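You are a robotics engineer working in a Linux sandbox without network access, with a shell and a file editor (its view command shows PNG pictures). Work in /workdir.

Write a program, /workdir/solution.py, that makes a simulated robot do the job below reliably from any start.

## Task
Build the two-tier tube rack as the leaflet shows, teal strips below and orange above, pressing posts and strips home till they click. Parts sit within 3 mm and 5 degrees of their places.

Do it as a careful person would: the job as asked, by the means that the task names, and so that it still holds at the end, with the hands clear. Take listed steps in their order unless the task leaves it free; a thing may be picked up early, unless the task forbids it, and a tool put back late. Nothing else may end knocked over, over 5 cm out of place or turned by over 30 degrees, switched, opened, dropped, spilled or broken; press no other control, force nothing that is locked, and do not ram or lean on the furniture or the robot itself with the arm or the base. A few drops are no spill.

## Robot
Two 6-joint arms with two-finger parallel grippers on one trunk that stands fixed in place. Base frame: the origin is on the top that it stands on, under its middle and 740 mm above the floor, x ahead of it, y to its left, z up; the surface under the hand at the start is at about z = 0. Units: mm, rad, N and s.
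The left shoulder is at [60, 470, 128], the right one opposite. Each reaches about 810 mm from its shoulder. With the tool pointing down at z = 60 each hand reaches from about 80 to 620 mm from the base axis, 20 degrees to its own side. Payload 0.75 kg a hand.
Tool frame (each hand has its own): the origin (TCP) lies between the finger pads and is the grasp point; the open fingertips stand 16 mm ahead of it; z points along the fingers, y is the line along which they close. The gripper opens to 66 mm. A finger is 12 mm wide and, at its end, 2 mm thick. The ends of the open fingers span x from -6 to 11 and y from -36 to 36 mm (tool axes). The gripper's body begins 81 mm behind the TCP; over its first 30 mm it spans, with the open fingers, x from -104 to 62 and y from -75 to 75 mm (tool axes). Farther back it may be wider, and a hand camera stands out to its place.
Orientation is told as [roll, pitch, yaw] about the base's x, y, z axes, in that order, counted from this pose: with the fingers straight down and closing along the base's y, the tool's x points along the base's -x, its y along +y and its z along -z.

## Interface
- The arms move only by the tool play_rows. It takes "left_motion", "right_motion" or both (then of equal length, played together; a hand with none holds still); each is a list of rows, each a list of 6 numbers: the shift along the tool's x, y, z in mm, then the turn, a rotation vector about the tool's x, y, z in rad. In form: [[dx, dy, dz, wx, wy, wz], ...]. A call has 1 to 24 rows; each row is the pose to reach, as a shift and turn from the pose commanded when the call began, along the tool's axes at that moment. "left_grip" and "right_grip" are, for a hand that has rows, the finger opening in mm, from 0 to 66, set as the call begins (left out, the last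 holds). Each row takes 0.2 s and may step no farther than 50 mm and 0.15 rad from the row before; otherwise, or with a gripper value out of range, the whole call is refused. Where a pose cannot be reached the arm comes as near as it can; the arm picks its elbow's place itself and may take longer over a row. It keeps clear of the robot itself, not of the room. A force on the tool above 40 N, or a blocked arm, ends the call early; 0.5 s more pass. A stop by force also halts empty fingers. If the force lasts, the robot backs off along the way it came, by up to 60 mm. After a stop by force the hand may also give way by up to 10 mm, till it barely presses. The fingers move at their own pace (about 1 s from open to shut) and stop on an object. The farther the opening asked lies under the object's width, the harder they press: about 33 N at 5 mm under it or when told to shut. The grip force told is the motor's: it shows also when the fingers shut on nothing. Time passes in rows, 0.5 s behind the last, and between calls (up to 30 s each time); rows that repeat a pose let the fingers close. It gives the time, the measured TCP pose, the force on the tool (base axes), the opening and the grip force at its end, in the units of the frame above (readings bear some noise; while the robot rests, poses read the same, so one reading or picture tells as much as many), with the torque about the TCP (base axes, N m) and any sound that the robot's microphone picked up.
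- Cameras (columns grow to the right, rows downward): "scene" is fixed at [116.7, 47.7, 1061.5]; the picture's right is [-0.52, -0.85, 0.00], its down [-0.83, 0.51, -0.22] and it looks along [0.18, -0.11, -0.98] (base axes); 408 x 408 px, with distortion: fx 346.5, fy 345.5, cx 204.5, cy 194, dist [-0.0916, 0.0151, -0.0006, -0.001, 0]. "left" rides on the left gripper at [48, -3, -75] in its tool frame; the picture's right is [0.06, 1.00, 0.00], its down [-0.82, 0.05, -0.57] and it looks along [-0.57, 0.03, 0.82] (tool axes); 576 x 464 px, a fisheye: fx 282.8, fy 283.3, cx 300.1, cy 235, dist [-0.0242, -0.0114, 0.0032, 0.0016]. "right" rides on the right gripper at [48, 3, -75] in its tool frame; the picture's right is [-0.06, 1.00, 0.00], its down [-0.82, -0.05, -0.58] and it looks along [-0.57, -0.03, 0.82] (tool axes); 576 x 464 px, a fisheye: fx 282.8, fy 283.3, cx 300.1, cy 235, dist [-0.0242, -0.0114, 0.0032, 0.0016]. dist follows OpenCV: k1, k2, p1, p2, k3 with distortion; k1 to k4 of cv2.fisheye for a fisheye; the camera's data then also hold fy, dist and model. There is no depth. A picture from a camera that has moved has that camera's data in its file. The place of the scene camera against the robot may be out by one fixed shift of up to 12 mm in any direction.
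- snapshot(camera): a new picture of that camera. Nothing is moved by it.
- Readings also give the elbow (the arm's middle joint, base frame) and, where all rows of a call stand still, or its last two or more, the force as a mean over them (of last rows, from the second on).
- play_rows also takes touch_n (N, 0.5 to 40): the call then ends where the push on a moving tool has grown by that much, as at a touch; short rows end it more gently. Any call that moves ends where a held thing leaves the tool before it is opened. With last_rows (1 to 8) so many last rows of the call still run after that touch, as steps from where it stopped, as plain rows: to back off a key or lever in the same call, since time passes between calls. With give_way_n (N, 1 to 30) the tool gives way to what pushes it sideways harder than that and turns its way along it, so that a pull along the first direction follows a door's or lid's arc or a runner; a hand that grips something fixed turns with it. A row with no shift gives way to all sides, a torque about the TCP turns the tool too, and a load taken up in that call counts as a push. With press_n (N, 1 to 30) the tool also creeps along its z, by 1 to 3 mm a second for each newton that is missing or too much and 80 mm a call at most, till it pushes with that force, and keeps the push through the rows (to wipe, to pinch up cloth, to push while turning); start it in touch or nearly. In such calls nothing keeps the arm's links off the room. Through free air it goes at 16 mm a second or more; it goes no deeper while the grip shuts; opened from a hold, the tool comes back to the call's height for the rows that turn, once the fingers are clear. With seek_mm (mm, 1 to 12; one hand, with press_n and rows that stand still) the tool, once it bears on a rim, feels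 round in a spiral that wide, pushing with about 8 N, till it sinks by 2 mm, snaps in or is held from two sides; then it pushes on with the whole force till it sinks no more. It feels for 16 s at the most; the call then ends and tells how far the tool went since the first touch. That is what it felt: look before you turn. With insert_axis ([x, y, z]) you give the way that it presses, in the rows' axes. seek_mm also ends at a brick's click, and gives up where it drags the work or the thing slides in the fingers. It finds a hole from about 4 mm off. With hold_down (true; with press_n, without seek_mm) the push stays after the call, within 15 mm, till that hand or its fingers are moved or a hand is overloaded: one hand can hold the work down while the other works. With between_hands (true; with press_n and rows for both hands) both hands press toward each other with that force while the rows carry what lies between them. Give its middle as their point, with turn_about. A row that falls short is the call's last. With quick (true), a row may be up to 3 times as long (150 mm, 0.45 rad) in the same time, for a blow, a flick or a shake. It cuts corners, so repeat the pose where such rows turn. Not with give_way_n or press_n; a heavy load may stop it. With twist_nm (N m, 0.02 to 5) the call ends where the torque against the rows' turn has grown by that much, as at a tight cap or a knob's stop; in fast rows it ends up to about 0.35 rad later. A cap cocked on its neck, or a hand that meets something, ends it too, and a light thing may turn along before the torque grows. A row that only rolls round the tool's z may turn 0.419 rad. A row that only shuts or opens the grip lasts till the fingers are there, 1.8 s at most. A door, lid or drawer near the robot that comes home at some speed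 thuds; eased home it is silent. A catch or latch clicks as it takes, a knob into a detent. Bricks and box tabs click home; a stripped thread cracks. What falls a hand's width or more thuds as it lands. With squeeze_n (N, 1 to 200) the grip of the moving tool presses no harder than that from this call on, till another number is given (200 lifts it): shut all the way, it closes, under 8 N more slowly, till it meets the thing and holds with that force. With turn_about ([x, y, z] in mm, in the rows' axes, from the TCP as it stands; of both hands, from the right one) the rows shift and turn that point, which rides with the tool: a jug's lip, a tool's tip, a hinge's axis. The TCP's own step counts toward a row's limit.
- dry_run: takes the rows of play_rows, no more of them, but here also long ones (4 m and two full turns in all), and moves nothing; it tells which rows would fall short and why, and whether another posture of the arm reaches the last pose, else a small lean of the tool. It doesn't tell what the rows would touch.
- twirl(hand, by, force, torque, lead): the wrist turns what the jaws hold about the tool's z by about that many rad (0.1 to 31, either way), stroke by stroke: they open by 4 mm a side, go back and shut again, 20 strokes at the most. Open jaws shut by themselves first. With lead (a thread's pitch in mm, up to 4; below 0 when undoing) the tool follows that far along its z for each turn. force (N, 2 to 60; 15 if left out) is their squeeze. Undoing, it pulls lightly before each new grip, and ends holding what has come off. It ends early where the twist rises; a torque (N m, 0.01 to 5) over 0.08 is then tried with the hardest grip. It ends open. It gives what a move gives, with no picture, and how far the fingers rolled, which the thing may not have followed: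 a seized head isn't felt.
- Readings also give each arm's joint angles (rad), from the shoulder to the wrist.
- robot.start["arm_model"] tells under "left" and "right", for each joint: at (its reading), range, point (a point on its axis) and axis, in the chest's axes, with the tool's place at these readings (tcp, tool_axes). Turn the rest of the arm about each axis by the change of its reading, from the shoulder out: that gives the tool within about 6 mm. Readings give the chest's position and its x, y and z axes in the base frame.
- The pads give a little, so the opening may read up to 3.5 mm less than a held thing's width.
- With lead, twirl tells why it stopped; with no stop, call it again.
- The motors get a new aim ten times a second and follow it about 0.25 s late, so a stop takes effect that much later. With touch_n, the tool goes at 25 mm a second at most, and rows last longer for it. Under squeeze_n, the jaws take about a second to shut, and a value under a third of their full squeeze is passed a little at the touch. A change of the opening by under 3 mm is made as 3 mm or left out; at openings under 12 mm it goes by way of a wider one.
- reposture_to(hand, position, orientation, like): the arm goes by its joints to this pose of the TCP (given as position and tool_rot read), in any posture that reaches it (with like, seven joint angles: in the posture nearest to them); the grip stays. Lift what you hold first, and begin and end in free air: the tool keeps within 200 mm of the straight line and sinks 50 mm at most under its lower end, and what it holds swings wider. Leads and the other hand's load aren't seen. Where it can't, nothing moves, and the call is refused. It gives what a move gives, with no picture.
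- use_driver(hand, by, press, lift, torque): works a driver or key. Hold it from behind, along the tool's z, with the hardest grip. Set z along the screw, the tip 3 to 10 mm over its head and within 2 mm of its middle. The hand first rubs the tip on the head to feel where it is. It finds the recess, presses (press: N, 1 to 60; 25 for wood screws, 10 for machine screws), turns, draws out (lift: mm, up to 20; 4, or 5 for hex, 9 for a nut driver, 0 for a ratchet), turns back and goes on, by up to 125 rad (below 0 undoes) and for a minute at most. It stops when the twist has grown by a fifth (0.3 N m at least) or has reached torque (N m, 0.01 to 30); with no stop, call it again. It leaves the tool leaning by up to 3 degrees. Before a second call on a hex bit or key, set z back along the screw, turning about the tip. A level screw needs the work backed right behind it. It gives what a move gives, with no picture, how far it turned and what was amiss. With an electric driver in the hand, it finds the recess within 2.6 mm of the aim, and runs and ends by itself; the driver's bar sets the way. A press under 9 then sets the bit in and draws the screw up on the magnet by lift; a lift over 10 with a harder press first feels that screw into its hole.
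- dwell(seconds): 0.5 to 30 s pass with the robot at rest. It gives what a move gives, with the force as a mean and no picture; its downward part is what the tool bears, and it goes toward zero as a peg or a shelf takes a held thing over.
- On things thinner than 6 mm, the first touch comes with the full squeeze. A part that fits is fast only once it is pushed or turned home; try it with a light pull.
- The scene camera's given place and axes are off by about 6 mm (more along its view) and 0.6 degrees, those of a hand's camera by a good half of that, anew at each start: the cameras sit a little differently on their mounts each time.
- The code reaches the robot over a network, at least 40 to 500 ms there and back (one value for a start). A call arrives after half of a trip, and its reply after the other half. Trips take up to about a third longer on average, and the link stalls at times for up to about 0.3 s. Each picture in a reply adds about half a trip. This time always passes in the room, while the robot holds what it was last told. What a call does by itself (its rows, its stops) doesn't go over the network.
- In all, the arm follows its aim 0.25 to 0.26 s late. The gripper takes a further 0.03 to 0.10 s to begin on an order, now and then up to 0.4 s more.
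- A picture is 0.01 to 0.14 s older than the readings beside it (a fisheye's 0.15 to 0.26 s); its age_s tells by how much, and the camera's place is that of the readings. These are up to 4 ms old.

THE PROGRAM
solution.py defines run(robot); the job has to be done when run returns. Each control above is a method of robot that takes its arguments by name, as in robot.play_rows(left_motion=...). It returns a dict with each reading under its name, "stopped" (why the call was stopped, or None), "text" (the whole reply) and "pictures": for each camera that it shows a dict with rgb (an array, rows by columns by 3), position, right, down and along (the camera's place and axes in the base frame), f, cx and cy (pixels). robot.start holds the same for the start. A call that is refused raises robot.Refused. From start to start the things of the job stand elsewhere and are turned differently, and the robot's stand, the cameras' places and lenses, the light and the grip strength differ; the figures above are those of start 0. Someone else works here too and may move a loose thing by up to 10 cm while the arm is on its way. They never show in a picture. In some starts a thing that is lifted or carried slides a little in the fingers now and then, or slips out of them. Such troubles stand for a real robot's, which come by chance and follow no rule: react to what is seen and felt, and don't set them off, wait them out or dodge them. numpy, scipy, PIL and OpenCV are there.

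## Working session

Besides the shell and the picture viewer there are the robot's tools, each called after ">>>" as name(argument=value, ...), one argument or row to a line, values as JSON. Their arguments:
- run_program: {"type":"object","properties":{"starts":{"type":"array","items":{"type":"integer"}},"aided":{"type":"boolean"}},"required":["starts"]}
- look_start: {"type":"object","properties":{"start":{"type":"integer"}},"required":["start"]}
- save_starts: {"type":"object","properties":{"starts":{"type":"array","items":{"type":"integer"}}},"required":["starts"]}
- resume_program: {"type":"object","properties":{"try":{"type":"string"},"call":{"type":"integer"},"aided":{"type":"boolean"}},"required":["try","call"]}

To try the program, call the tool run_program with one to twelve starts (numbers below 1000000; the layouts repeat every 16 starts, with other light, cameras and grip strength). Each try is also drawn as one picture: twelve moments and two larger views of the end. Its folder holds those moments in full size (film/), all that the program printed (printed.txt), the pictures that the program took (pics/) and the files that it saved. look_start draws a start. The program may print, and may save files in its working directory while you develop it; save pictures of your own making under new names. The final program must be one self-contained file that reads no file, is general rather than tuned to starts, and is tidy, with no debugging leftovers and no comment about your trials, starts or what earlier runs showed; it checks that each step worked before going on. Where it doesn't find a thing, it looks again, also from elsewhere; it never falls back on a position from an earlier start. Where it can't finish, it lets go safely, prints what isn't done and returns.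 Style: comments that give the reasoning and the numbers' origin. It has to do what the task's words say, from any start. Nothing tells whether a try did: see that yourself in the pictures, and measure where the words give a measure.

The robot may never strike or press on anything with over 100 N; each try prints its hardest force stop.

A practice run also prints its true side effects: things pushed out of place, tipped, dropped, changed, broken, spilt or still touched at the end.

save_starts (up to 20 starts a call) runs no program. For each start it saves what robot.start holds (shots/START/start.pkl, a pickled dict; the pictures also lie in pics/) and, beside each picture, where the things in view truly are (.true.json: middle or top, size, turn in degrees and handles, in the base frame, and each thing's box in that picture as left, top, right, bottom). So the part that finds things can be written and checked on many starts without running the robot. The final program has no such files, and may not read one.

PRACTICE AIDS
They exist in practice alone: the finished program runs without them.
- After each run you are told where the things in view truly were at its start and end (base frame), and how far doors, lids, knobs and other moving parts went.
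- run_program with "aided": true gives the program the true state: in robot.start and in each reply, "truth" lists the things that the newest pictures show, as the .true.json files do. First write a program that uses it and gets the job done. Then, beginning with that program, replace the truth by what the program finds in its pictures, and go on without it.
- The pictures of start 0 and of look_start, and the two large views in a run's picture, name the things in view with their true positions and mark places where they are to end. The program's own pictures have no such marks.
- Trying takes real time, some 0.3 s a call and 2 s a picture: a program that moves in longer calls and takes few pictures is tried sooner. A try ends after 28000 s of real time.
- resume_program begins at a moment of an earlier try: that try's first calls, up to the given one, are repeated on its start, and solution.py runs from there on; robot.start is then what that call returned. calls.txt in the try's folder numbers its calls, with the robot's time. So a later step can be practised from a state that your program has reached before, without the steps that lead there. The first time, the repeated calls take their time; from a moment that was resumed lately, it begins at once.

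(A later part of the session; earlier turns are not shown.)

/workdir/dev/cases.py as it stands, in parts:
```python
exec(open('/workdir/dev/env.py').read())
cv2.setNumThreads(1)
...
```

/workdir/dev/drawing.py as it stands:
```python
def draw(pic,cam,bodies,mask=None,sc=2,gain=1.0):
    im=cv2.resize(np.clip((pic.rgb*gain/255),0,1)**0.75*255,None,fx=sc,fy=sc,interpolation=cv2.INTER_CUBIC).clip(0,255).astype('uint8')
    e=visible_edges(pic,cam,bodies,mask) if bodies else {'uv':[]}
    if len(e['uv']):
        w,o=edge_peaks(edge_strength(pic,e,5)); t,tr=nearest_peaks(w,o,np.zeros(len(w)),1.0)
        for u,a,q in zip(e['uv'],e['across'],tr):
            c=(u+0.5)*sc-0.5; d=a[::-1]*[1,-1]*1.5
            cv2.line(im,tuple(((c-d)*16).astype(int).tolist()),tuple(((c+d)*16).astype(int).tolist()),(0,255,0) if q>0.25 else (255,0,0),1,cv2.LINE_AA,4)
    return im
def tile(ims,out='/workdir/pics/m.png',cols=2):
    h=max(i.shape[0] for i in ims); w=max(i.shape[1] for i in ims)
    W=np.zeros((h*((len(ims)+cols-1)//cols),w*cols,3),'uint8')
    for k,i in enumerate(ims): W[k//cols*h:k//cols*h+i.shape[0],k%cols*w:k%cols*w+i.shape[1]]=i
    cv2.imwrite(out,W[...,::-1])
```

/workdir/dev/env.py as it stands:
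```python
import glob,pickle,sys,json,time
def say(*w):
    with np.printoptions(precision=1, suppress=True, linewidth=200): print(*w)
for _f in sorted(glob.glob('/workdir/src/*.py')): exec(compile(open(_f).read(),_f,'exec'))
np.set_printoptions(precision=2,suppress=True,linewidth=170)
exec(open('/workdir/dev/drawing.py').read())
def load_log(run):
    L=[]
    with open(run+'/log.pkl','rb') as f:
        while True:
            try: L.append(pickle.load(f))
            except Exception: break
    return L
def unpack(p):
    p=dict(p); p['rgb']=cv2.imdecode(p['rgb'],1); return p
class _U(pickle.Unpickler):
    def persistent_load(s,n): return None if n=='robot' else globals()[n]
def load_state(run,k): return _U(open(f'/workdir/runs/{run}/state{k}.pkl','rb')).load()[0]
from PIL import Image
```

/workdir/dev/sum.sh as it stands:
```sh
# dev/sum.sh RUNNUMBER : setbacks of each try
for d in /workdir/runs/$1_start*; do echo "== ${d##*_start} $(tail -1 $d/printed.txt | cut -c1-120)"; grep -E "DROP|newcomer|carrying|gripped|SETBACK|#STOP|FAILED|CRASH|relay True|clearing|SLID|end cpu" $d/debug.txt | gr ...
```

>>> run_program(
  starts=[94,102,104,105,106,107,108,109,110,111,112,113],
  aided=true,
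)

```text
start 94: the program ran to its end; ended at 1370 s after 913 calls; force stops 0; side effects: none; picture: runs/028_start94/film.png
truly, at the start (base frame, mm): white rack base middle [396.0, -1.0, 20.0], turned -87.0 degrees; long bright tube middle [579.0, 317.0, 13.0], turned -143.0 degrees; long bright tube middle [279.0, 270.0, 22.0], turned -90.0 degrees; long bright tube middle [161.0, 107.0, 6.0], turned 40.0 degrees; long bright tube middle [341.0, 270.0, 22.0], turned -90.0 degrees; long bright tube middle [372.0, 270.0, 22.0], turned -90.0 degrees; long bright tube middle [185.0, -179.0, 6.0], turned -89.0 degrees; long bright tube middle [270.0, -526.0, 6.0], turned 21.0 degrees; long bright tube middle [310.0, -273.0, 22.0], turned -91.0 degrees; long bright tube middle [569.0, -327.0, 6.0], turned 6.0 degrees; long bright tube middle [372.0, -274.0, 22.0], turned -91.0 degrees; black side rail middle [435.0, 305.0, 17.0], turned 1.0 degrees; black side rail middle [429.0, -259.0, 17.0], turned -2.0 degrees; short bright post middle [271.0, -429.0, 71.0], turned 91.0 degrees; short bright post middle [317.0, -428.0, 71.0], turned 91.0 degrees; short bright post middle [363.0, -427.0, 71.0], turned 91.0 degrees
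truly, at the end (base frame, mm): white rack base middle [396.0, -2.0, 20.0], turned -87.0 degrees; long bright tube middle [369.0, -5.0, 24.0], turned -86.0 degrees; long bright tube middle [341.0, -6.0, 136.0], turned -87.0 degrees; long bright tube middle [341.0, -6.0, 24.0], turned 93.0 degrees; long bright tube middle [397.0, -2.0, 136.0], turned -87.0 degrees; long bright tube middle [396.0, -3.0, 24.0], turned 93.0 degrees; long bright tube middle [453.0, 2.0, 24.0], turned -87.0 degrees; long bright tube middle [453.0, 1.0, 136.0], turned -87.0 degrees; long bright tube middle [369.0, -3.0, 136.0], turned -87.0 degrees; long bright tube middle [425.0, 1.0, 24.0], turned 94.0 degrees; long bright tube middle [425.0, 0.0, 136.0], turned -87.0 degrees; black side rail middle [391.0, 103.0, 135.0], turned -87.0 degrees; black side rail middle [403.0, -107.0, 135.0], turned 93.0 degrees; short bright post middle [477.0, 108.0, 71.0], turned -166.0 degrees; short bright post middle [490.0, -102.0, 71.0], turned 130.0 degrees; short bright post middle [316.0, -112.0, 71.0], turned 157.0 degrees
The rack is built.

start 102: the program ran to its end; ended at 1303 s after 852 calls; force stops 0; side effects: none; picture: runs/028_start102/film.png
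truly, at the start (base frame, mm): white rack base middle [390.0, -97.0, 20.0], turned -95.0 degrees; long bright tube middle [248.0, 170.0, 22.0], turned -90.0 degrees; long bright tube middle [194.0, 189.0, 6.0], turned 103.0 degrees; long bright tube middle [310.0, 170.0, 22.0], turned -90.0 degrees; long bright tube middle [341.0, 170.0, 22.0], turned -90.0 degrees; long bright tube middle [516.0, 258.0, 6.0], turned 92.0 degrees; long bright tube middle [153.0, -97.0, 6.0], turned 123.0 degrees; long bright tube middle [470.0, -566.0, 11.0], turned -97.0 degrees; long bright tube middle [263.0, -357.0, 22.0], turned -86.0 degrees; long bright tube middle [111.0, -294.0, 6.0], turned 37.0 degrees; long bright tube middle [519.0, -476.0, 6.0], turned 87.0 degrees; black side rail middle [428.0, 210.0, 17.0], turned -2.0 degrees; black side rail middle [396.0, -386.0, 17.0], turned 8.0 degrees; short bright post middle [220.0, -540.0, 71.0], turned 91.0 degrees; short bright post middle [266.0, -539.0, 71.0], turned 91.0 degrees; short bright post middle [311.0, -538.0, 71.0], turned 91.0 degrees
truly, at the end (base frame, mm): white rack base middle [390.0, -97.0, 20.0], turned -95.0 degrees; long bright tube middle [391.0, -96.0, 136.0], turned -95.0 degrees; long bright tube middle [418.0, -98.0, 136.0], turned 85.0 degrees; long bright tube middle [362.0, -94.0, 136.0], turned -95.0 degrees; long bright tube middle [335.0, -92.0, 136.0], turned -95.0 degrees; long bright tube middle [334.0, -93.0, 24.0], turned 85.0 degrees; long bright tube middle [446.0, -101.0, 24.0], turned 85.0 degrees; long bright tube middle [362.0, -96.0, 24.0], turned -95.0 degrees; long bright tube middle [446.0, -101.0, 136.0], turned -95.0 degrees; long bright tube middle [418.0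, -98.0, 24.0], turned 85.0 degrees; long bright tube middle [389.0, -96.0, 24.0], turned -95.0 degrees; black side rail middle [399.0, 8.0, 135.0], turned -95.0 degrees; black side rail middle [382.0, -201.0, 135.0], turned 85.0 degrees; short bright post middle [468.0, -209.0, 71.0], turned 176.0 degrees; short bright post middle [295.0, -195.0, 71.0], turned 175.0 degrees; short bright post middle [312.0, 15.0, 71.0], turned 157.0 degrees
The rack is built.

start 104: the program ran to its end; ended at 1108 s after 840 calls; force stops 0; side effects: none; picture: runs/028_start104/film.png
truly, at the start (base frame, mm): white rack base middle [355.0, -60.0, 20.0], turned -88.0 degrees; long bright tube middle [151.0, -23.0, 6.0], turned -128.0 degrees; long bright tube middle [521.0, 264.0, 6.0], turned 126.0 degrees; long bright tube middle [112.0, 175.0, 10.0], turned -127.0 degrees; long bright tube middle [275.0, 263.0, 22.0], turned -71.0 degrees; long bright tube middle [304.0, 273.0, 22.0], turned -71.0 degrees; long bright tube middle [248.0, -320.0, 22.0], turned -90.0 degrees; long bright tube middle [200.0, -418.0, 6.0], turned -95.0 degrees; long bright tube middle [524.0, -337.0, 18.0], turned 78.0 degrees; long bright tube middle [341.0, -320.0, 22.0], turned -90.0 degrees; long bright tube middle [372.0, -320.0, 22.0], turned -90.0 degrees; black side rail middle [392.0, 230.0, 17.0], turned 1.0 degrees; black side rail middle [436.0, -346.0, 17.0], turned -4.0 degrees; short bright post middle [374.0, -546.0, 71.0], turned 103.0 degrees; short bright post middle [418.0, -536.0, 71.0], turned 103.0 degrees; short bright post middle [463.0, -525.0, 71.0], turned 103.0 degrees
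truly, at the end (base frame, mm): white rack base middle [355.0, -61.0, 20.0], turned -88.0 degrees; long bright tube middle [383.0, -59.0, 24.0], turned 92.0 degrees; long bright tube middle [355.0, -62.0, 24.0], turned -88.0 degrees; long bright tube middle [300.0, -65.0, 24.0], turned 92.0 degrees; long bright tube middle [300.0, -64.0, 136.0], turned -88.0 degrees; long bright tube middle [327.0, -62.0, 136.0], turned 92.0 degrees; long bright tube middle [384.0, -61.0, 137.0], turned 92.0 degrees; long bright tube middle [355.0, -62.0, 136.0], turned 92.0 degrees; long bright tube middle [326.0, -62.0, 24.0], turned 92.0 degrees; long bright tube middle [410.0, -60.0, 24.0], turned 92.0 degrees; long bright tube middle [412.0, -59.0, 136.0], turned -88.0 degrees; black side rail middle [351.0, 43.0, 135.0], turned -88.0 degrees; black side rail middle [359.0, -166.0, 135.0], turned 92.0 degrees; short bright post middle [438.0, 47.0, 71.0], turned -165.0 degrees; short bright post middle [264.0, 40.0, 71.0], turned -51.0 degrees; short bright post middle [446.0, -163.0, 71.0], turned -17.0 degrees
The rack is built.

start 105: the program ran to its end; ended at 1163 s after 821 calls; force stops 0; side effects: none; picture: runs/028_start105/film.png
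truly, at the start (base frame, mm): white rack base middle [351.0, -16.0, 20.0], turned 177.0 degrees; long bright tube middle [248.0, 270.0, 22.0], turned -90.0 degrees; long bright tube middle [501.0, 226.0, 6.0], turned -88.0 degrees; long bright tube middle [310.0, 270.0, 22.0], turned -90.0 degrees; long bright tube middle [423.0, 284.0, 6.0], turned 96.0 degrees; long bright tube middle [372.0, 270.0, 22.0], turned -90.0 degrees; long bright tube middle [161.0, -185.0, 6.0], turned 95.0 degrees; long bright tube middle [214.0, -303.0, 6.0], turned -92.0 degrees; long bright tube middle [310.0, -270.0, 22.0], turned -90.0 degrees; long bright tube middle [574.0, -347.0, 6.0], turned 122.0 degrees; long bright tube middle [372.0, -270.0, 22.0], turned -90.0 degrees; black side rail middle [172.0, 262.0, 17.0], turned -174.0 degrees; black side rail middle [434.0, -289.0, 17.0], turned 2.0 degrees; short bright post middle [293.0, -483.0, 71.0], turned 106.0 degrees; short bright post middle [337.0, -471.0, 71.0], turned 106.0 degrees; short bright post middle [381.0, -459.0, 71.0], turned 106.0 degrees
truly, at the end (base frame, mm): white rack base middle [352.0, -16.0, 20.0], turned 177.0 degrees; long bright tube middle [349.0, -43.0, 136.0], turned -3.0 degrees; long bright tube middle [354.0, 12.0, 24.0], turned 177.0 degrees; long bright tube middle [355.0, 41.0, 136.0], turned -3.0 degrees; long bright tube middle [351.0, -16.0, 24.0], turned -3.0 degrees; long bright tube middle [356.0, 40.0, 24.0], turned 177.0 degrees; long bright tube middle [351.0, -43.0, 24.0], turned -3.0 degrees; long bright tube middle [353.0, -16.0, 136.0], turned 177.0 degrees; long bright tube middle [354.0, 13.0, 136.0], turned 177.0 degrees; long bright tube middle [350.0,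 -71.0, 24.0], turned -3.0 degrees; long bright tube middle [350.0, -72.0, 136.0], turned -3.0 degrees; black side rail middle [247.0, -10.0, 135.0], turned -3.0 degrees; black side rail middle [457.0, -21.0, 135.0], turned 177.0 degrees; short bright post middle [452.0, -108.0, 71.0], turned -92.0 degrees; short bright post middle [242.0, -97.0, 71.0], turned 71.0 degrees; teal locking strip middle [247.0, -10.0, 39.0], turned 177.0 degrees
The rack is built.

start 106: the program ran to its end; ended at 1324 s after 781 calls; force stops 0; side effects: none; picture: runs/028_start106/film.png
truly, at the start (base frame, mm): white rack base middle [277.0, 22.0, 20.0], turned -1.0 degrees; long bright tube middle [206.0, 300.0, 22.0], turned -93.0 degrees; long bright tube middle [237.0, 299.0, 22.0], turned -93.0 degrees; long bright tube middle [268.0, 297.0, 22.0], turned -93.0 degrees; long bright tube middle [469.0, 249.0, 6.0], turned 87.0 degrees; long bright tube middle [330.0, 294.0, 22.0], turned -93.0 degrees; long bright tube middle [293.0, -272.0, 22.0], turned -100.0 degrees; long bright tube middle [212.0, -207.0, 6.0], turned 33.0 degrees; long bright tube middle [354.0, -283.0, 22.0], turned -100.0 degrees; long bright tube middle [574.0, -393.0, 12.0], turned 86.0 degrees; long bright tube middle [474.0, -410.0, 6.0], turned 90.0 degrees; black side rail middle [382.0, 306.0, 17.0], turned -3.0 degrees; black side rail middle [477.0, -3.0, 17.0], turned 153.0 degrees; short bright post middle [197.0, -466.0, 71.0], turned 86.0 degrees; short bright post middle [243.0, -469.0, 71.0], turned 86.0 degrees; short bright post middle [289.0, -471.0, 71.0], turned 86.0 degrees
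truly, at the end (base frame, mm): white rack base middle [277.0, 22.0, 20.0], turned -1.0 degrees; long bright tube middle [279.0, 78.0, 24.0], turned 179.0 degrees; long bright tube middle [279.0, 78.0, 136.0], turned 179.0 degrees; long bright tube middle [278.0, -6.0, 136.0], turned -1.0 degrees; long bright tube middle [277.0, -34.0, 24.0], turned 179.0 degrees; long bright tube middle [279.0, 50.0, 136.0], turned -1.0 degrees; long bright tube middle [277.0, -33.0, 136.0], turned -1.0 degrees; long bright tube middle [279.0, 50.0, 24.0], turned 179.0 degrees; long bright tube middle [276.0, 22.0, 136.0], turned -1.0 degrees; long bright tube middle [277.0, -6.0, 24.0], turned -1.0 degrees; long bright tube middle [278.0, 22.0, 24.0], turned -1.0 degrees; black side rail middle [172.0, 24.0, 135.0], turned -1.0 degrees; black side rail middle [382.0, 20.0, 135.0], turned 179.0 degrees; short bright post middle [171.0, -63.0, 71.0], turned 71.0 degrees; short bright post middle [381.0, -66.0, 71.0], turned -66.0 degrees; short bright post middle [384.0, 108.0, 71.0], turned -92.0 degrees
The rack is built.

start 107: the program ran to its end; ended at 1422 s after 1013 calls; force stops 0; side effects: none; picture: runs/028_start107/film.png
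truly, at the start (base frame, mm): white rack base middle [351.0, -10.0, 20.0], turned -92.0 degrees; long bright tube middle [384.0, 269.0, 22.0], turned -97.0 degrees; long bright tube middle [293.0, 295.0, 22.0], turned -97.0 degrees; long bright tube middle [323.0, 291.0, 22.0], turned -97.0 degrees; long bright tube middle [354.0, 287.0, 22.0], turned -97.0 degrees; long bright tube middle [552.0, 156.0, 6.0], turned -88.0 degrees; long bright tube middle [259.0, -267.0, 22.0], turned -92.0 degrees; long bright tube middle [290.0, -269.0, 22.0], turned -92.0 degrees; long bright tube middle [321.0, -270.0, 22.0], turned -92.0 degrees; long bright tube middle [203.0, -305.0, 6.0], turned -95.0 degrees; long bright tube middle [534.0, -152.0, 13.0], turned 100.0 degrees; black side rail middle [107.0, 206.0, 17.0], turned 158.0 degrees; black side rail middle [430.0, -260.0, 17.0], turned 0.0 degrees; short bright post middle [364.0, -453.0, 71.0], turned 66.0 degrees; short bright post middle [406.0, -472.0, 71.0], turned 66.0 degrees; short bright post middle [448.0, -491.0, 71.0], turned 66.0 degrees
truly, at the end (base frame, mm): white rack base middle [350.0, -10.0, 20.0], turned -92.0 degrees; long bright tube middle [379.0, -12.0, 24.0], turned 88.0 degrees; long bright tube middle [295.0, -8.0, 24.0], turned 88.0 degrees; long bright tube middle [351.0, -11.0, 24.0], turned -92.0 degrees; long bright tube middle [323.0, -9.0, 24.0], turned -92.0 degrees; long bright tube middle [322.0, -8.0, 136.0], turned -92.0 degrees; long bright tube middle [294.0, -7.0, 136.0], turned -92.0 degrees; long bright tube middle [378.0, -12.0, 136.0], turned -92.0 degrees; long bright tube middle [406.0, -13.0, 136.0], turned -92.0 degrees; long bright tube middle [351.0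, -10.0, 136.0], turned 88.0 degrees; long bright tube middle [406.0, -12.0, 24.0], turned 88.0 degrees; black side rail middle [355.0, 95.0, 135.0], turned -92.0 degrees; black side rail middle [346.0, -115.0, 135.0], turned 88.0 degrees; short bright post middle [441.0, 92.0, 71.0], turned 121.0 degrees; short bright post middle [259.0, -111.0, 71.0], turned 123.0 degrees; short bright post middle [433.0, -118.0, 71.0], turned -44.0 degrees
The rack is built.

start 108: the program ran to its end; ended at 1078 s after 796 calls; force stops 0; side effects: none; picture: runs/028_start108/film.png
truly, at the start (base frame, mm): white rack base middle [399.0, -14.0, 20.0], turned 93.0 degrees; long bright tube middle [248.0, 271.0, 22.0], turned -91.0 degrees; long bright tube middle [279.0, 270.0, 22.0], turned -91.0 degrees; long bright tube middle [219.0, 27.0, 6.0], turned 97.0 degrees; long bright tube middle [181.0, 309.0, 6.0], turned 88.0 degrees; long bright tube middle [372.0, 268.0, 22.0], turned -91.0 degrees; long bright tube middle [342.0, -493.0, 6.0], turned 175.0 degrees; long bright tube middle [271.0, -273.0, 22.0], turned -91.0 degrees; long bright tube middle [302.0, -274.0, 22.0], turned -91.0 degrees; long bright tube middle [151.0, -215.0, 6.0], turned -70.0 degrees; long bright tube middle [450.0, -251.0, 19.0], turned 27.0 degrees; black side rail middle [431.0, 291.0, 17.0], turned -8.0 degrees; black side rail middle [518.0, -369.0, 17.0], turned -93.0 degrees; short bright post middle [276.0, -435.0, 71.0], turned 90.0 degrees; short bright post middle [322.0, -435.0, 71.0], turned 90.0 degrees; short bright post middle [368.0, -435.0, 71.0], turned 90.0 degrees
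truly, at the end (base frame, mm): white rack base middle [399.0, -14.0, 20.0], turned 93.0 degrees; long bright tube middle [428.0, -12.0, 136.0], turned -87.0 degrees; long bright tube middle [372.0, -15.0, 136.0], turned 93.0 degrees; long bright tube middle [372.0, -16.0, 24.0], turned -87.0 degrees; long bright tube middle [427.0, -13.0, 24.0], turned -87.0 degrees; long bright tube middle [344.0, -16.0, 136.0], turned 93.0 degrees; long bright tube middle [400.0, -13.0, 136.0], turned 93.0 degrees; long bright tube middle [400.0, -13.0, 24.0], turned -87.0 degrees; long bright tube middle [455.0, -11.0, 136.0], turned 93.0 degrees; long bright tube middle [344.0, -17.0, 24.0], turned 93.0 degrees; long bright tube middle [455.0, -12.0, 24.0], turned -87.0 degrees; black side rail middle [395.0, 91.0, 135.0], turned -87.0 degrees; black side rail middle [405.0, -119.0, 135.0], turned 93.0 degrees; short bright post middle [481.0, 95.0, 71.0], turned -168.0 degrees; short bright post middle [308.0, 87.0, 71.0], turned 81.0 degrees; short bright post middle [317.0, -123.0, 71.0], turned -20.0 degrees
The rack is built.

start 109: the program ran to its end; ended at 1176 s after 861 calls; force stops 0; side effects: none; picture: runs/028_start109/film.png
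truly, at the start (base frame, mm): white rack base middle [410.0, -35.0, 20.0], turned -179.0 degrees; long bright tube middle [98.0, 221.0, 10.0], turned -29.0 degrees; long bright tube middle [531.0, 344.0, 11.0], turned -59.0 degrees; long bright tube middle [242.0, 227.0, 22.0], turned -87.0 degrees; long bright tube middle [273.0, 228.0, 22.0], turned -87.0 degrees; long bright tube middle [304.0, 229.0, 22.0], turned -87.0 degrees; long bright tube middle [164.0, -301.0, 10.0], turned -169.0 degrees; long bright tube middle [198.0, -114.0, 6.0], turned -99.0 degrees; long bright tube middle [587.0, -399.0, 14.0], turned -176.0 degrees; long bright tube middle [348.0, -276.0, 22.0], turned -89.0 degrees; long bright tube middle [215.0, -456.0, 6.0], turned 91.0 degrees; black side rail middle [409.0, 220.0, 17.0], turned -8.0 degrees; black side rail middle [430.0, -260.0, 17.0], turned 0.0 degrees; short bright post middle [289.0, -448.0, 71.0], turned 62.0 degrees; short bright post middle [329.0, -470.0, 71.0], turned 62.0 degrees; short bright post middle [370.0, -492.0, 71.0], turned 62.0 degrees
truly, at the end (base frame, mm): white rack base middle [410.0, -35.0, 20.0], turned -179.0 degrees; long bright tube middle [408.0, 21.0, 24.0], turned 1.0 degrees; long bright tube middle [409.0, -7.0, 24.0], turned -179.0 degrees; long bright tube middle [411.0, -7.0, 136.0], turned 1.0 degrees; long bright tube middle [410.0, 21.0, 136.0], turned -179.0 degrees; long bright tube middle [411.0, -35.0, 136.0], turned 1.0 degrees; long bright tube middle [412.0, -91.0, 24.0], turned 1.0 degrees; long bright tube middle [410.0, -91.0, 136.0], turned 1.0 degrees; long bright tube middle [412.0, -63.0, 24.0], turned -179.0 degrees; long bright tube middle [412.0, -62.0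, 136.0], turned 1.0 degrees; long bright tube middle [411.0, -35.0, 24.0], turned -179.0 degrees; black side rail middle [515.0, -33.0, 135.0], turned -179.0 degrees; black side rail middle [305.0, -37.0, 135.0], turned 1.0 degrees; short bright post middle [513.0, 54.0, 71.0], turned 167.0 degrees; short bright post middle [303.0, 50.0, 71.0], turned 131.0 degrees; short bright post middle [307.0, -124.0, 71.0], turned -159.0 degrees
The rack is built.

start 110: the program ran to its end; ended at 1132 s after 760 calls; force stops 0; side effects: none; picture: runs/028_start110/film.png
truly, at the start (base frame, mm): white rack base middle [396.0, -1.0, 20.0], turned -87.0 degrees; long bright tube middle [579.0, 317.0, 13.0], turned -143.0 degrees; long bright tube middle [279.0, 270.0, 22.0], turned -90.0 degrees; long bright tube middle [161.0, 107.0, 6.0], turned 40.0 degrees; long bright tube middle [341.0, 270.0, 22.0], turned -90.0 degrees; long bright tube middle [372.0, 270.0, 22.0], turned -90.0 degrees; long bright tube middle [185.0, -179.0, 6.0], turned -89.0 degrees; long bright tube middle [270.0, -526.0, 6.0], turned 21.0 degrees; long bright tube middle [310.0, -273.0, 22.0], turned -91.0 degrees; long bright tube middle [569.0, -327.0, 6.0], turned 6.0 degrees; long bright tube middle [372.0, -274.0, 22.0], turned -91.0 degrees; black side rail middle [435.0, 305.0, 17.0], turned 1.0 degrees; black side rail middle [429.0, -259.0, 17.0], turned -2.0 degrees; short bright post middle [271.0, -429.0, 71.0], turned 91.0 degrees; short bright post middle [317.0, -428.0, 71.0], turned 91.0 degrees; short bright post middle [363.0, -427.0, 71.0], turned 91.0 degrees
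truly, at the end (base frame, mm): white rack base middle [396.0, -1.0, 20.0], turned -87.0 degrees; long bright tube middle [425.0, -1.0, 24.0], turned 93.0 degrees; long bright tube middle [341.0, -5.0, 136.0], turned 93.0 degrees; long bright tube middle [453.0, 1.0, 24.0], turned -87.0 degrees; long bright tube middle [424.0, 1.0, 136.0], turned -87.0 degrees; long bright tube middle [452.0, 2.0, 136.0], turned -87.0 degrees; long bright tube middle [341.0, -3.0, 24.0], turned -87.0 degrees; long bright tube middle [397.0, -2.0, 136.0], turned -87.0 degrees; long bright tube middle [369.0, -2.0, 136.0], turned -87.0 degrees; long bright tube middle [368.0, -2.0, 24.0], turned 93.0 degrees; long bright tube middle [396.0, 0.0, 24.0], turned 93.0 degrees; black side rail middle [391.0, 103.0, 135.0], turned -87.0 degrees; black side rail middle [402.0, -106.0, 135.0], turned 93.0 degrees; short bright post middle [478.0, 108.0, 71.0], turned -146.0 degrees; short bright post middle [304.0, 99.0, 71.0], turned 156.0 degrees; short bright post middle [488.0, -102.0, 71.0], turned 126.0 degrees
The rack is built.

start 111: the program ran to its end; ended at 1249 s after 855 calls; force stops 0; side effects: none; picture: runs/028_start111/film.png
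truly, at the start (base frame, mm): white rack base middle [363.0, -91.0, 20.0], turned -94.0 degrees; long bright tube middle [265.0, 191.0, 22.0], turned -94.0 degrees; long bright tube middle [296.0, 189.0, 22.0], turned -94.0 degrees; long bright tube middle [563.0, 90.0, 6.0], turned 94.0 degrees; long bright tube middle [192.0, 126.0, 6.0], turned -98.0 degrees; long bright tube middle [389.0, 183.0, 22.0], turned -94.0 degrees; long bright tube middle [228.0, -622.0, 6.0], turned -167.0 degrees; long bright tube middle [163.0, -221.0, 6.0], turned -57.0 degrees; long bright tube middle [336.0, -349.0, 22.0], turned -104.0 degrees; long bright tube middle [535.0, -169.0, 6.0], turned 88.0 degrees; long bright tube middle [619.0, -482.0, 18.0], turned -139.0 degrees; black side rail middle [487.0, 251.0, 17.0], turned 178.0 degrees; black side rail middle [467.0, -345.0, 17.0], turned -3.0 degrees; short bright post middle [208.0, -549.0, 71.0], turned 95.0 degrees; short bright post middle [254.0, -545.0, 71.0], turned 95.0 degrees; short bright post middle [300.0, -541.0, 71.0], turned 95.0 degrees
truly, at the end (base frame, mm): white rack base middle [363.0, -91.0, 20.0], turned -94.0 degrees; long bright tube middle [419.0, -94.0, 136.0], turned -94.0 degrees; long bright tube middle [363.0, -92.0, 136.0], turned -94.0 degrees; long bright tube middle [391.0, -93.0, 136.0], turned 86.0 degrees; long bright tube middle [335.0, -88.0, 24.0], turned -94.0 degrees; long bright tube middle [307.0, -88.0, 136.0], turned 86.0 degrees; long bright tube middle [334.0, -90.0, 136.0], turned -94.0 degrees; long bright tube middle [419.0, -94.0, 24.0], turned -94.0 degrees; long bright tube middle [363.0, -90.0, 24.0], turned 86.0 degrees; long bright tube middle [391.0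, -93.0, 24.0], turned -94.0 degrees; long bright tube middle [306.0, -88.0, 24.0], turned 86.0 degrees; black side rail middle [370.0, 14.0, 135.0], turned -94.0 degrees; black side rail middle [356.0, -196.0, 135.0], turned 86.0 degrees; short bright post middle [283.0, 19.0, 71.0], turned -167.0 degrees; short bright post middle [442.0, -202.0, 71.0], turned 176.0 degrees; short bright post middle [269.0, -190.0, 71.0], turned 166.0 degrees
The rack is built.

start 112: the program ran to its end; ended at 1110 s after 858 calls; force stops 0; side effects: none; picture: runs/028_start112/film.png
truly, at the start (base frame, mm): white rack base middle [405.0, -16.0, 20.0], turned 175.0 degrees; long bright tube middle [161.0, 139.0, 6.0], turned -90.0 degrees; long bright tube middle [580.0, 317.0, 20.0], turned 147.0 degrees; long bright tube middle [313.0, 252.0, 22.0], turned -89.0 degrees; long bright tube middle [344.0, 252.0, 22.0], turned -89.0 degrees; long bright tube middle [375.0, 253.0, 22.0], turned -89.0 degrees; long bright tube middle [254.0, -261.0, 22.0], turned -92.0 degrees; long bright tube middle [285.0, -262.0, 22.0], turned -92.0 degrees; long bright tube middle [316.0, -263.0, 22.0], turned -92.0 degrees; long bright tube middle [586.0, -353.0, 6.0], turned -84.0 degrees; long bright tube middle [151.0, -215.0, 6.0], turned -97.0 degrees; black side rail middle [431.0, 222.0, 17.0], turned 3.0 degrees; black side rail middle [430.0, -260.0, 17.0], turned 0.0 degrees; short bright post middle [256.0, -415.0, 71.0], turned 91.0 degrees; short bright post middle [302.0, -415.0, 71.0], turned 91.0 degrees; short bright post middle [348.0, -414.0, 71.0], turned 91.0 degrees
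truly, at the end (base frame, mm): white rack base middle [405.0, -15.0, 20.0], turned 175.0 degrees; long bright tube middle [408.0, 12.0, 24.0], turned 175.0 degrees; long bright tube middle [411.0, 40.0, 24.0], turned 175.0 degrees; long bright tube middle [407.0, 12.0, 136.0], turned -5.0 degrees; long bright tube middle [402.0, -44.0, 136.0], turned -5.0 degrees; long bright tube middle [411.0, 40.0, 136.0], turned 175.0 degrees; long bright tube middle [405.0, -16.0, 24.0], turned -5.0 degrees; long bright tube middle [401.0, -71.0, 136.0], turned 175.0 degrees; long bright tube middle [405.0, -15.0, 136.0], turned -5.0 degrees; long bright tube middle [403.0, -44.0, 24.0], turned 175.0 degrees; long bright tube middle [401.0, -71.0, 24.0], turned 175.0 degrees; black side rail middle [300.0, -7.0, 135.0], turned -5.0 degrees; black side rail middle [510.0, -24.0, 135.0], turned 175.0 degrees; short bright post middle [308.0, 80.0, 71.0], turned 130.0 degrees; short bright post middle [502.0, -111.0, 71.0], turned 41.0 degrees; short bright post middle [293.0, -93.0, 71.0], turned 41.0 degrees
The rack is built.

start 113: the program ran to its end; ended at 1445 s after 1028 calls; force stops 0; side effects: none; picture: runs/028_start113/film.png
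truly, at the start (base frame, mm): white rack base middle [401.0, 17.0, 20.0], turned -92.0 degrees; long bright tube middle [247.0, 319.0, 22.0], turned -90.0 degrees; long bright tube middle [278.0, 319.0, 22.0], turned -90.0 degrees; long bright tube middle [149.0, 206.0, 6.0], turned 113.0 degrees; long bright tube middle [340.0, 319.0, 22.0], turned -90.0 degrees; long bright tube middle [371.0, 319.0, 22.0], turned -90.0 degrees; long bright tube middle [157.0, -16.0, 6.0], turned -40.0 degrees; long bright tube middle [185.0, -384.0, 6.0], turned -84.0 degrees; long bright tube middle [259.0, -240.0, 6.0], turned 94.0 degrees; long bright tube middle [380.0, -278.0, 22.0], turned -85.0 degrees; long bright tube middle [411.0, -275.0, 22.0], turned -85.0 degrees; black side rail middle [430.0, 286.0, 17.0], turned 3.0 degrees; black side rail middle [610.0, -270.0, 17.0], turned -89.0 degrees; short bright post middle [299.0, -493.0, 71.0], turned 115.0 degrees; short bright post middle [340.0, -474.0, 71.0], turned 115.0 degrees; short bright post middle [382.0, -454.0, 71.0], turned 115.0 degrees
truly, at the end (base frame, mm): white rack base middle [393.0, 22.0, 20.0], turned -88.0 degrees; long bright tube middle [393.0, 21.0, 137.0], turned 92.0 degrees; long bright tube middle [449.0, 24.0, 24.0], turned 92.0 degrees; long bright tube middle [393.0, 21.0, 24.0], turned -88.0 degrees; long bright tube middle [421.0, 24.0, 24.0], turned 92.0 degrees; long bright tube middle [338.0, 19.0, 24.0], turned 92.0 degrees; long bright tube middle [365.0, 22.0, 24.0], turned 92.0 degrees; long bright tube middle [449.0, 25.0, 136.0], turned 92.0 degrees; long bright tube middle [421.0, 23.0, 136.0], turned -88.0 degrees; long bright tube middle [337.0, 19.0, 136.0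], turned 92.0 degrees; long bright tube middle [365.0, 20.0, 137.0], turned -88.0 degrees; black side rail middle [389.0, 127.0, 135.0], turned -88.0 degrees; black side rail middle [397.0, -83.0, 135.0], turned 92.0 degrees; short bright post middle [310.0, -86.0, 71.0], turned -1.0 degrees; short bright post middle [484.0, -79.0, 71.0], turned -29.0 degrees; short bright post middle [302.0, 124.0, 71.0], turned -21.0 degrees
The rack is built.
```

```bash
cd /workdir && bash dev/sum.sh 028 16 | cut -c1-110; diff -r src src_v10 && echo same
```

```text
== 102 The rack is built.
240   relay True 8.0 right [ 130. -200.    0.]
852 end cpu 83 MB 264
== 104 The rack is built.
598 SETBACK the fingers did not close on the part
840 end cpu 83 MB 261
== 105 The rack is built.
372     SLID
   (+2)
821 end cpu 80 MB 262
== 106 The rack is built.
275   clearing rail [482.9  -5.7   0. ] 25.2 [6, 8, 5]
277 SETBACK a rail is no longer where it was
781 end cpu 88 MB 264
== 107 The rack is built.
363     SLID
   (+4)
1013 end cpu 85 MB 263
== 108 The rack is built.
796 end cpu 83 MB 261
== 109 The rack is built.
148     SLID
   (+1)
319   clearing rail [407.3 222.5   0.1] 37.0 [13, 16, 15]
398     SLID
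550   relay True 6.6 right [ 480. -360.    0.]
861 end cpu 87 MB 264
== 110 The rack is built.
269   clearing orange strip [540.3   4.1  -0.6] 30.9 [7, 8, 7]
760 end cpu 80 MB 264
== 111 The rack is built.
58 SETBACK the fingers did not get down beside the part
175     SLID
270 SETBACK the fingers did not get down beside the part
   (+1)
855 end cpu 89 MB 264
== 112 The rack is built.
801   relay True 10.3 right [ 515. -360.    0.]
858 end cpu 81 MB 262
== 113 The rack is built.
687     SLID
   (+1)
1028 end cpu 86 MB 263
== 94 The rack is built.
315   clearing orange strip [540.7   3.7  -0.6] 30.9 [9, 9, 8]
740 SETBACK the fingers did not close on the part
763     SLID
913 end cpu 86 MB 266
same
```

View /workdir/runs/028_start113/film.png

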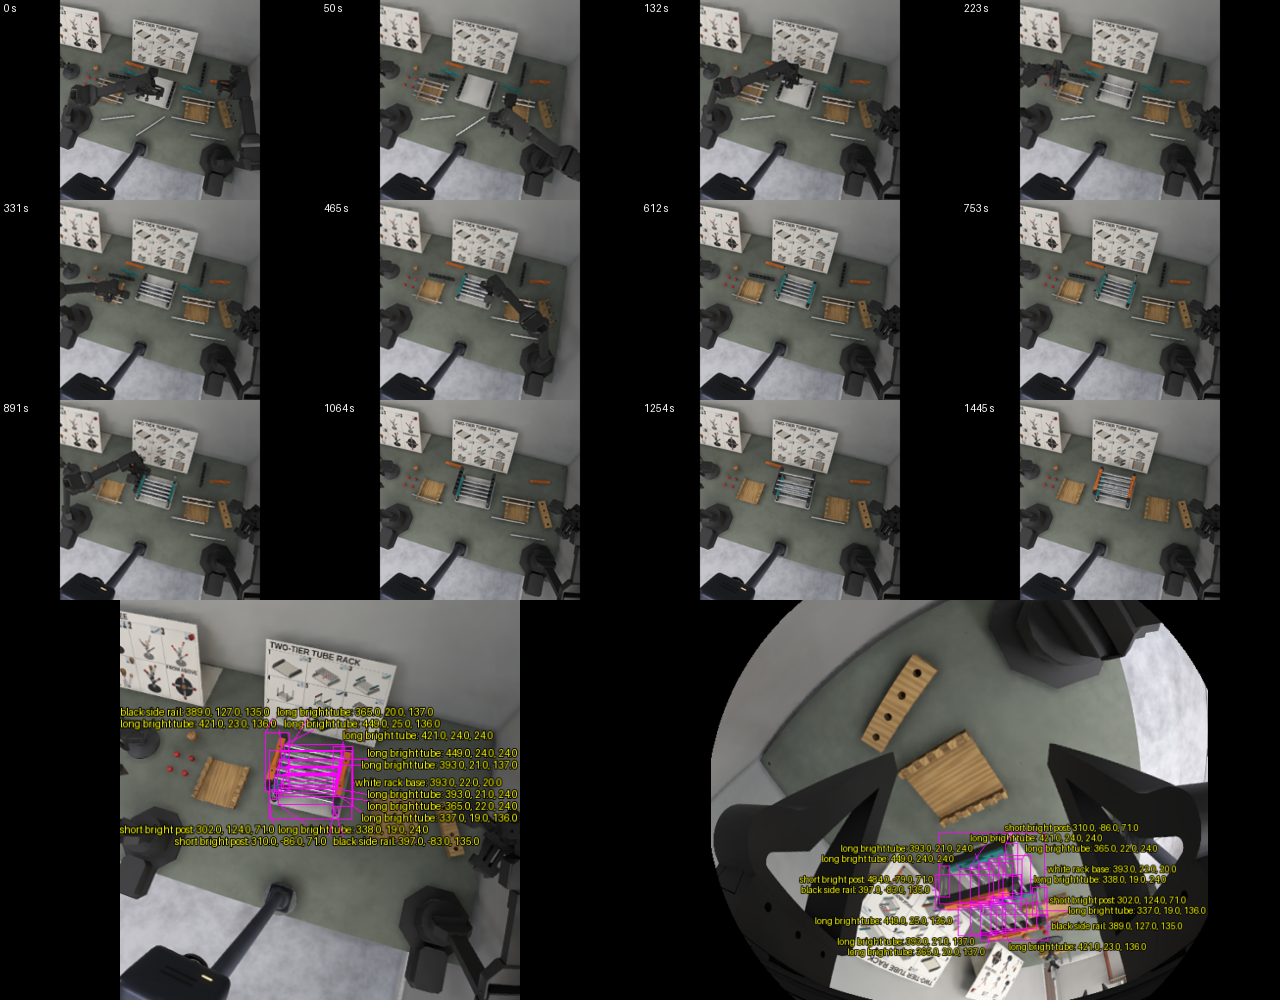

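```bash
cd /workdir && cat dev/touches.py | head -30; python3 dev/touches.py 028 2>&1 | tail -30; python3 - <<'E'
exec(open('/workdir/dev/env.py').read())
L=load_log('runs/028_start113'); last=None
for n,(name,kw,r) in enumerate(x[:3] for x in L):
    for t in r.get('truth') or []:
        if 'base' in t['name']:
            v=(t['centre'][0],t['centre'][1],t['yaw'])
            if last is None or np.abs(np.subtract(v,last)).max()>1: print(n,v); last=v
E
```

```text
# touches.py RUNS... : touches needed for each part
import sys,glob,re,collections
H=collections.defaultdict(list)
for run in sys.argv[1:]:
    for d in sorted(glob.glob(f'/workdir/runs/{run}_start*')):
        kind=None;n=0;out=[]
        for l in open(d+'/debug.txt'):
            m=re.match(r'\d+ (tube|post|rail|teal strip|orange strip) \[',l)
            if m or 'end cpu' in l:
                if n: H[kind.split()[-1]].append(n); out.append(f'{kind[0]}{n}')
                n=0; kind=m and m.group(1)
            elif re.match(r'\d+ +down ',l): n+=1
        print(d[-12:],*out)
for k,v in H.items(): print(k,sorted(collections.Counter(v).items()))
028_start102 t1 t1 p2 p1 p1 p1 r4 r7 o3 o3
028_start104 t2 t6 p1 p1 p1 p3 r1 r2 o1 o2
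028_start105 t4 t5 p2 p3 p2 p1 r1 r2 o5 o1
028_start106 t1 t2 p2 p3 p1 p1 r1 r3 o1 o2
028_start107 t1 t4 p2 p13 p1 p1 r1 r17 o2 o1
028_start108 t1 t1 p1 p1 p2 p3 r1 r6 o1 o3
028_start109 t2 t2 p1 p1 p1 p1 r5 r3 o1 o2
028_start110 t1 t1 p1 p2 p2 p2 r1 r1 o1 o1
028_start111 t1 t2 p1 p1 p2 p1 r1 r2 o4 o1
028_start112 t1 t4 p1 p1 p1 p1 r1 r4 o10 o1
028_start113 t4 t2 p2 p1 p11 p1 r13 r2 o2 o6
/028_start94 t4 t3 p13 p1 p1 p1 r1 r3 o2 o1
strip [(1, 21), (2, 12), (3, 4), (4, 6), (5, 2), (6, 2), (10, 1)]
post [(1, 30), (2, 11), (3, 4), (11, 1), (13, 2)]
rail [(1, 10), (2, 4), (3, 3), (4, 2), (5, 1), (6, 1), (7, 1), (13, 1), (17, 1)]
0 (401.0, 17.0, -92.0)
586 (399.0, 18.0, -91.0)
628 (397.0, 19.0, -90.0)
646 (395.0, 21.0, -89.0)
676 (393.0, 22.0, -88.0)
```

```bash
cd /workdir && awk '$1>=572 && $1<=715' runs/028_start113/debug.txt | grep -vE "^[0-9]+ +(rod|edges)" | cut -c1-170 | sed 's/np.float64//g; s/array//g; s/  */ /g' | head -120
```

```text
572 sink 0.3 3.2 6.3
572 down [-0.9 -0.9 21.1] [ 0. -0.9 21.1] [-1.9 3.4 6.3]
575 rack 210 0.91 0.89 [ 0.7 -0.5 -0.6]
575 load (89, 0.67, 43, ([-0.4, -0. , -0.1, -0. , 1.5, 0. ])) (91, 0.7, 46, ([ 1.4, 0.2, -5. , 0.2, -1.1, -0. ]))
580 over [-0. 0. 0.] [ 0.1 -0.4 22.9] [ 0.2 -0.4 23.5]
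581 sink 0.1 3.2 4.0
582 sink 7.0 3.2 -2.6
583 sink 3.2 3.2 0.0
584 sink 4.1 3.2 -2.8
585 sink 0.7 3.2 0.0
585 down [ 0. -0.9 9.7] [ 0.2 -0.9 6.7] [-3.6 5.1 0. ]
588 rack 199 0.92 0.86 [ 1. -1.5 -1.4]
588 load (90, 0.66, 42, ([-0.2, 0. , -0.1, 0. , 1.1, -0. ])) (91, 0.7, 47, ([ 1.6, 0.2, -5. , 0.2, -1.5, -0. ]))
589 over [ 0.1 -0.9 0. ] [-0.1 -0.6 25. ] [-0.1 -0.6 24.7]
590 sink -0.0 3.2 1.7
591 sink 1.0 3.2 1.5
591 down [-0.5 -1.7 23.7] [-0.2 -1.7 24. ] [-6. 8.7 1.5]
594 rack 222 0.87 0.8 [ 0.7 -0.7 -0.1]
594 load (89, 0.61, 41, ([-0.2, -0. , 0.2, 0. , 0.1, -0. ])) (89, 0.57, 41, ([ 1.9, 0.1, -4.9, 0.1, -2.4, -0.1]))
599 over [0.8 1. 0. ] [ 1.4 1.6 23.8] [-0.4 1.6 23.7]
600 sink 1.5 3.2 5.0
601 sink 1.2 3.2 5.7
601 down [ 1.4 -0.3 21.2] [ 0.7 -0.3 20.9] [0.1 0.2 5.7]
604 rack 203 0.9 0.84 [ 0. -0.5 0. ]
604 load (88, 0.68, 44, ([-0.5, 0. , -0.2, 0. , 1.9, 0. ])) (89, 0.72, 48, ([ 1.6, 0.2, -5.2, 0.1, -0.7, -0. ]))
609 over [-1.6 -0.3 0. ] [-1.3 -0.7 22.9] [-0.7 -0.7 23.9]
610 sink -0.5 3.2 1.5
611 sink 0.7 3.2 1.2
611 down [-0.9 -1. 22.7] [-0.4 -1. 23.7] [-5.7 7.8 1.2]
614 rack 215 0.83 0.75 [ 1. -0.8 0. ]
614 load (87, 0.55, 40, ([-0. , -0. , -0. , -0. , -0.2, -0. ])) (89, 0.65, 41, ([ 2.1, 0.1, -4.9, 0.1, -2.4, -0. ]))
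618 over [ 1.5 -1. 0. ] [ 0.9 -0.8 23.6] [ 0.9 -0.8 23.4]
619 sink 1.1 3.2 0.5
620 sink 3.8 3.2 1.8
621 sink 5.3 3.2 -1.0
622 sink 1.5 3.2 2.0
623 sink 3.7 3.2 3.1
624 sink 0.1 3.2 3.1
624 down [ 0.1 -2.1 9.9] [-0.4 -2.1 6.4] [-1.2 1.6 3.1]
627 rack 194 0.91 0.84 [ 0.2 -0.9 -1.1]
627 load (88, 0.6, 41, ([-0.2, -0. , 0. , -0. , 0.4, 0. ])) (88, 0.68, 43, ([ 2. , 0.2, -4.9, 0.1, -1.9, -0. ]))
632 over [-0.5 2. 0. ] [-2. 3.1 25.2] [-2.6 3.1 25.2]
633 sink 0.6 3.2 2.2
634 sink 1.0 3.2 8.7
634 down [-2.5 2.5 23.8] [-3. 2.5 23.6] [ 0. -0.9 8.7]
637 rack 201 0.92 0.84 [ 1.4 -1.1 -1.4]
637 load (87, 0.59, 39, ([-0.3, -0. , -0. , -0. , 1.2, 0. ])) (89, 0.63, 40, ([ 1.6, 0.1, -4.7, -0. , -0.9, -0. ]))
639 over [-1. -2. 0.] [-1. -2.3 22. ] [-0.5 -2.3 21.4]
640 sink 3.9 3.2 -2.4
641 sink 0.1 3.2 3.6
641 down [-0.3 -2.3 18.8] [-0. -2.3 16.7] [-1.6 2.4 3.6]
644 rack 178 0.93 0.86 [ 0.4 -0.6 -0.5]
644 load (90, 0.56, 38, ([-0.1, -0. , 0.1, -0. , 0.1, 0. ])) (87, 0.62, 39, ([ 1.8, 0.1, -4.5, 0. , -1.9, -0. ]))
646 over [2.3 0.8 0. ] [ 2.9 0.8 22.7] [ 3. 0.8 23.2]
647 sink -0.1 3.2 -0.6
648 sink 3.3 3.2 -0.1
649 sink 2.5 3.2 -1.9
650 sink 4.1 3.2 1.0
651 sink 2.7 3.2 2.2
652 sink 0.9 3.2 3.7
652 down [ 2. 0.5 11.4] [2.6 0.5 8.2] [-2.1 1.5 3.7]
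655 rack 177 0.94 0.88 [ 1.8 -1. -1.2]
655 load (89, 0.53, 36, ([-0.1, -0. , 0.1, -0. , 0. , 0. ])) (87, 0.56, 37, ([ 1.9, 0.1, -4.6, 0. , -2. , -0. ]))
660 over [-2.4 1. 0. ] [-1.3 -0.8 23.3] [-0.6 -0.8 24.2]
661 sink 3.8 3.2 -0.3
662 sink 0.9 3.2 1.1
662 down [-0.3 -0.7 19.3] [ 0. -0.7 19.1] [-5.1 7.7 1.1]
665 rack 172 0.95 0.91 [ 0.1 -0.6 -0.3]
665 load (89, 0.53, 33, ([-0.1, -0. , 0. , -0. , 0.2, 0. ])) (87, 0.61, 35, ([ 1.8, 0.1, -4.5, -0. , -1.8, -0. ]))
670 over [ 1.2 -2.5 0. ] [ 0.8 -1.4 22. ] [ 0.5 -1.4 22. ]
671 sink 3.1 3.2 -3.4
672 sink 0.3 3.2 3.6
672 down [ 0.5 -1.8 19. ] [ 0. -1.8 18.3] [ 0.8 -0.9 3.6]
675 rack 178 0.93 0.88 [ 0.9 -1.1 -1.1]
675 load (90, 0.54, 34, ([-0.1, -0. , 0.1, -0. , 0.1, 0. ])) (87, 0.6, 36, ([ 1.9, 0.1, -4.5, -0. , -2. , -0. ]))
680 over [0.9 2.7 0. ] [ 2. 1.4 23.1] [ 2.7 1.4 23.1]
681 sink 1.0 3.2 4.4
682 sink 4.4 3.2 -0.8
683 sink 0.1 3.2 3.5
683 down [ 1.2 1. 18.2] [ 2.5 1. 17.1] [2.5 1.8 3.5]
687 rack 400 0.84 0.81 [ 1.5 -3.8 -0.7]
687 load SLID (84, 0.49, 29, ([ 0.2, 0. , -0.2, 0. , -0.1, 0. ])) (86, 0.65, 42, ([ 2.3, 0.1, -5. , 0. , -2.6, -0.1]))
689 rack 248 0.92 0.88 [ 0.7 -0.2 -0.1]
689 load (92, 0.55, 36, ([ 0. , -0. , -0. , -0.1, -0. , 0. ])) (91, 0.55, 36, ([ 0.1, -0. , -0.1, -0.1, -0.1, 0. ]))
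691 rack 229 0.83 0.73 [-0.1 -0.1 -0.2]
691 load (89, 0.65, 40, ([-0., 0., 0., 0., 0., 0.])) (89, 0.63, 39, ([-0.1, -0. , 0.1, 0. , 0.2, 0. ]))
696 over [0. 0. 0.] [ 1.6 0.4 20.6] [ 0.9 0.4 21.1]
697 sink 2.1 3.1 3.5
698 sink 2.4 3.1 1.2
699 sink 3.3 3.1 1.5
700 sink 3.1 3.1 2.1
701 sink 4.1 3.1 0.3
702 sink 4.0 3.1 0.0
703 sink 0.8 3.1 -1.0
703 down [1. 0.2 3.1] [ 0.2 0.2 -0.9] [-6.8 6.1 -1. ]
704 press 8 [0.2 0.5 0.7] [ 1.2 -1. 7.9] False
705 press 12 [0.4 0.3 0.1] [ 0.7 -0.4 13.3] False
706 press 16 [0.4 0.4 0.1] [ 2.7 -1. 18.9] False
707 eased [-4.4 4.2 -0.9] False 18.6
711 rack 208 0.85 0.78 [ 0.3 -0.1 -0.6]
711 check 134 0.88 0.7 [-0.2 -1. 0.6] [ 0.5 -1. 1.5]
715 rail [0.6] right [ 604.5 -280.5 -0.5] cost 0.6 seat [-105. 0. 118.] grasp [-0.2 0. -1. ] [-0.5 0. 20.2]
```

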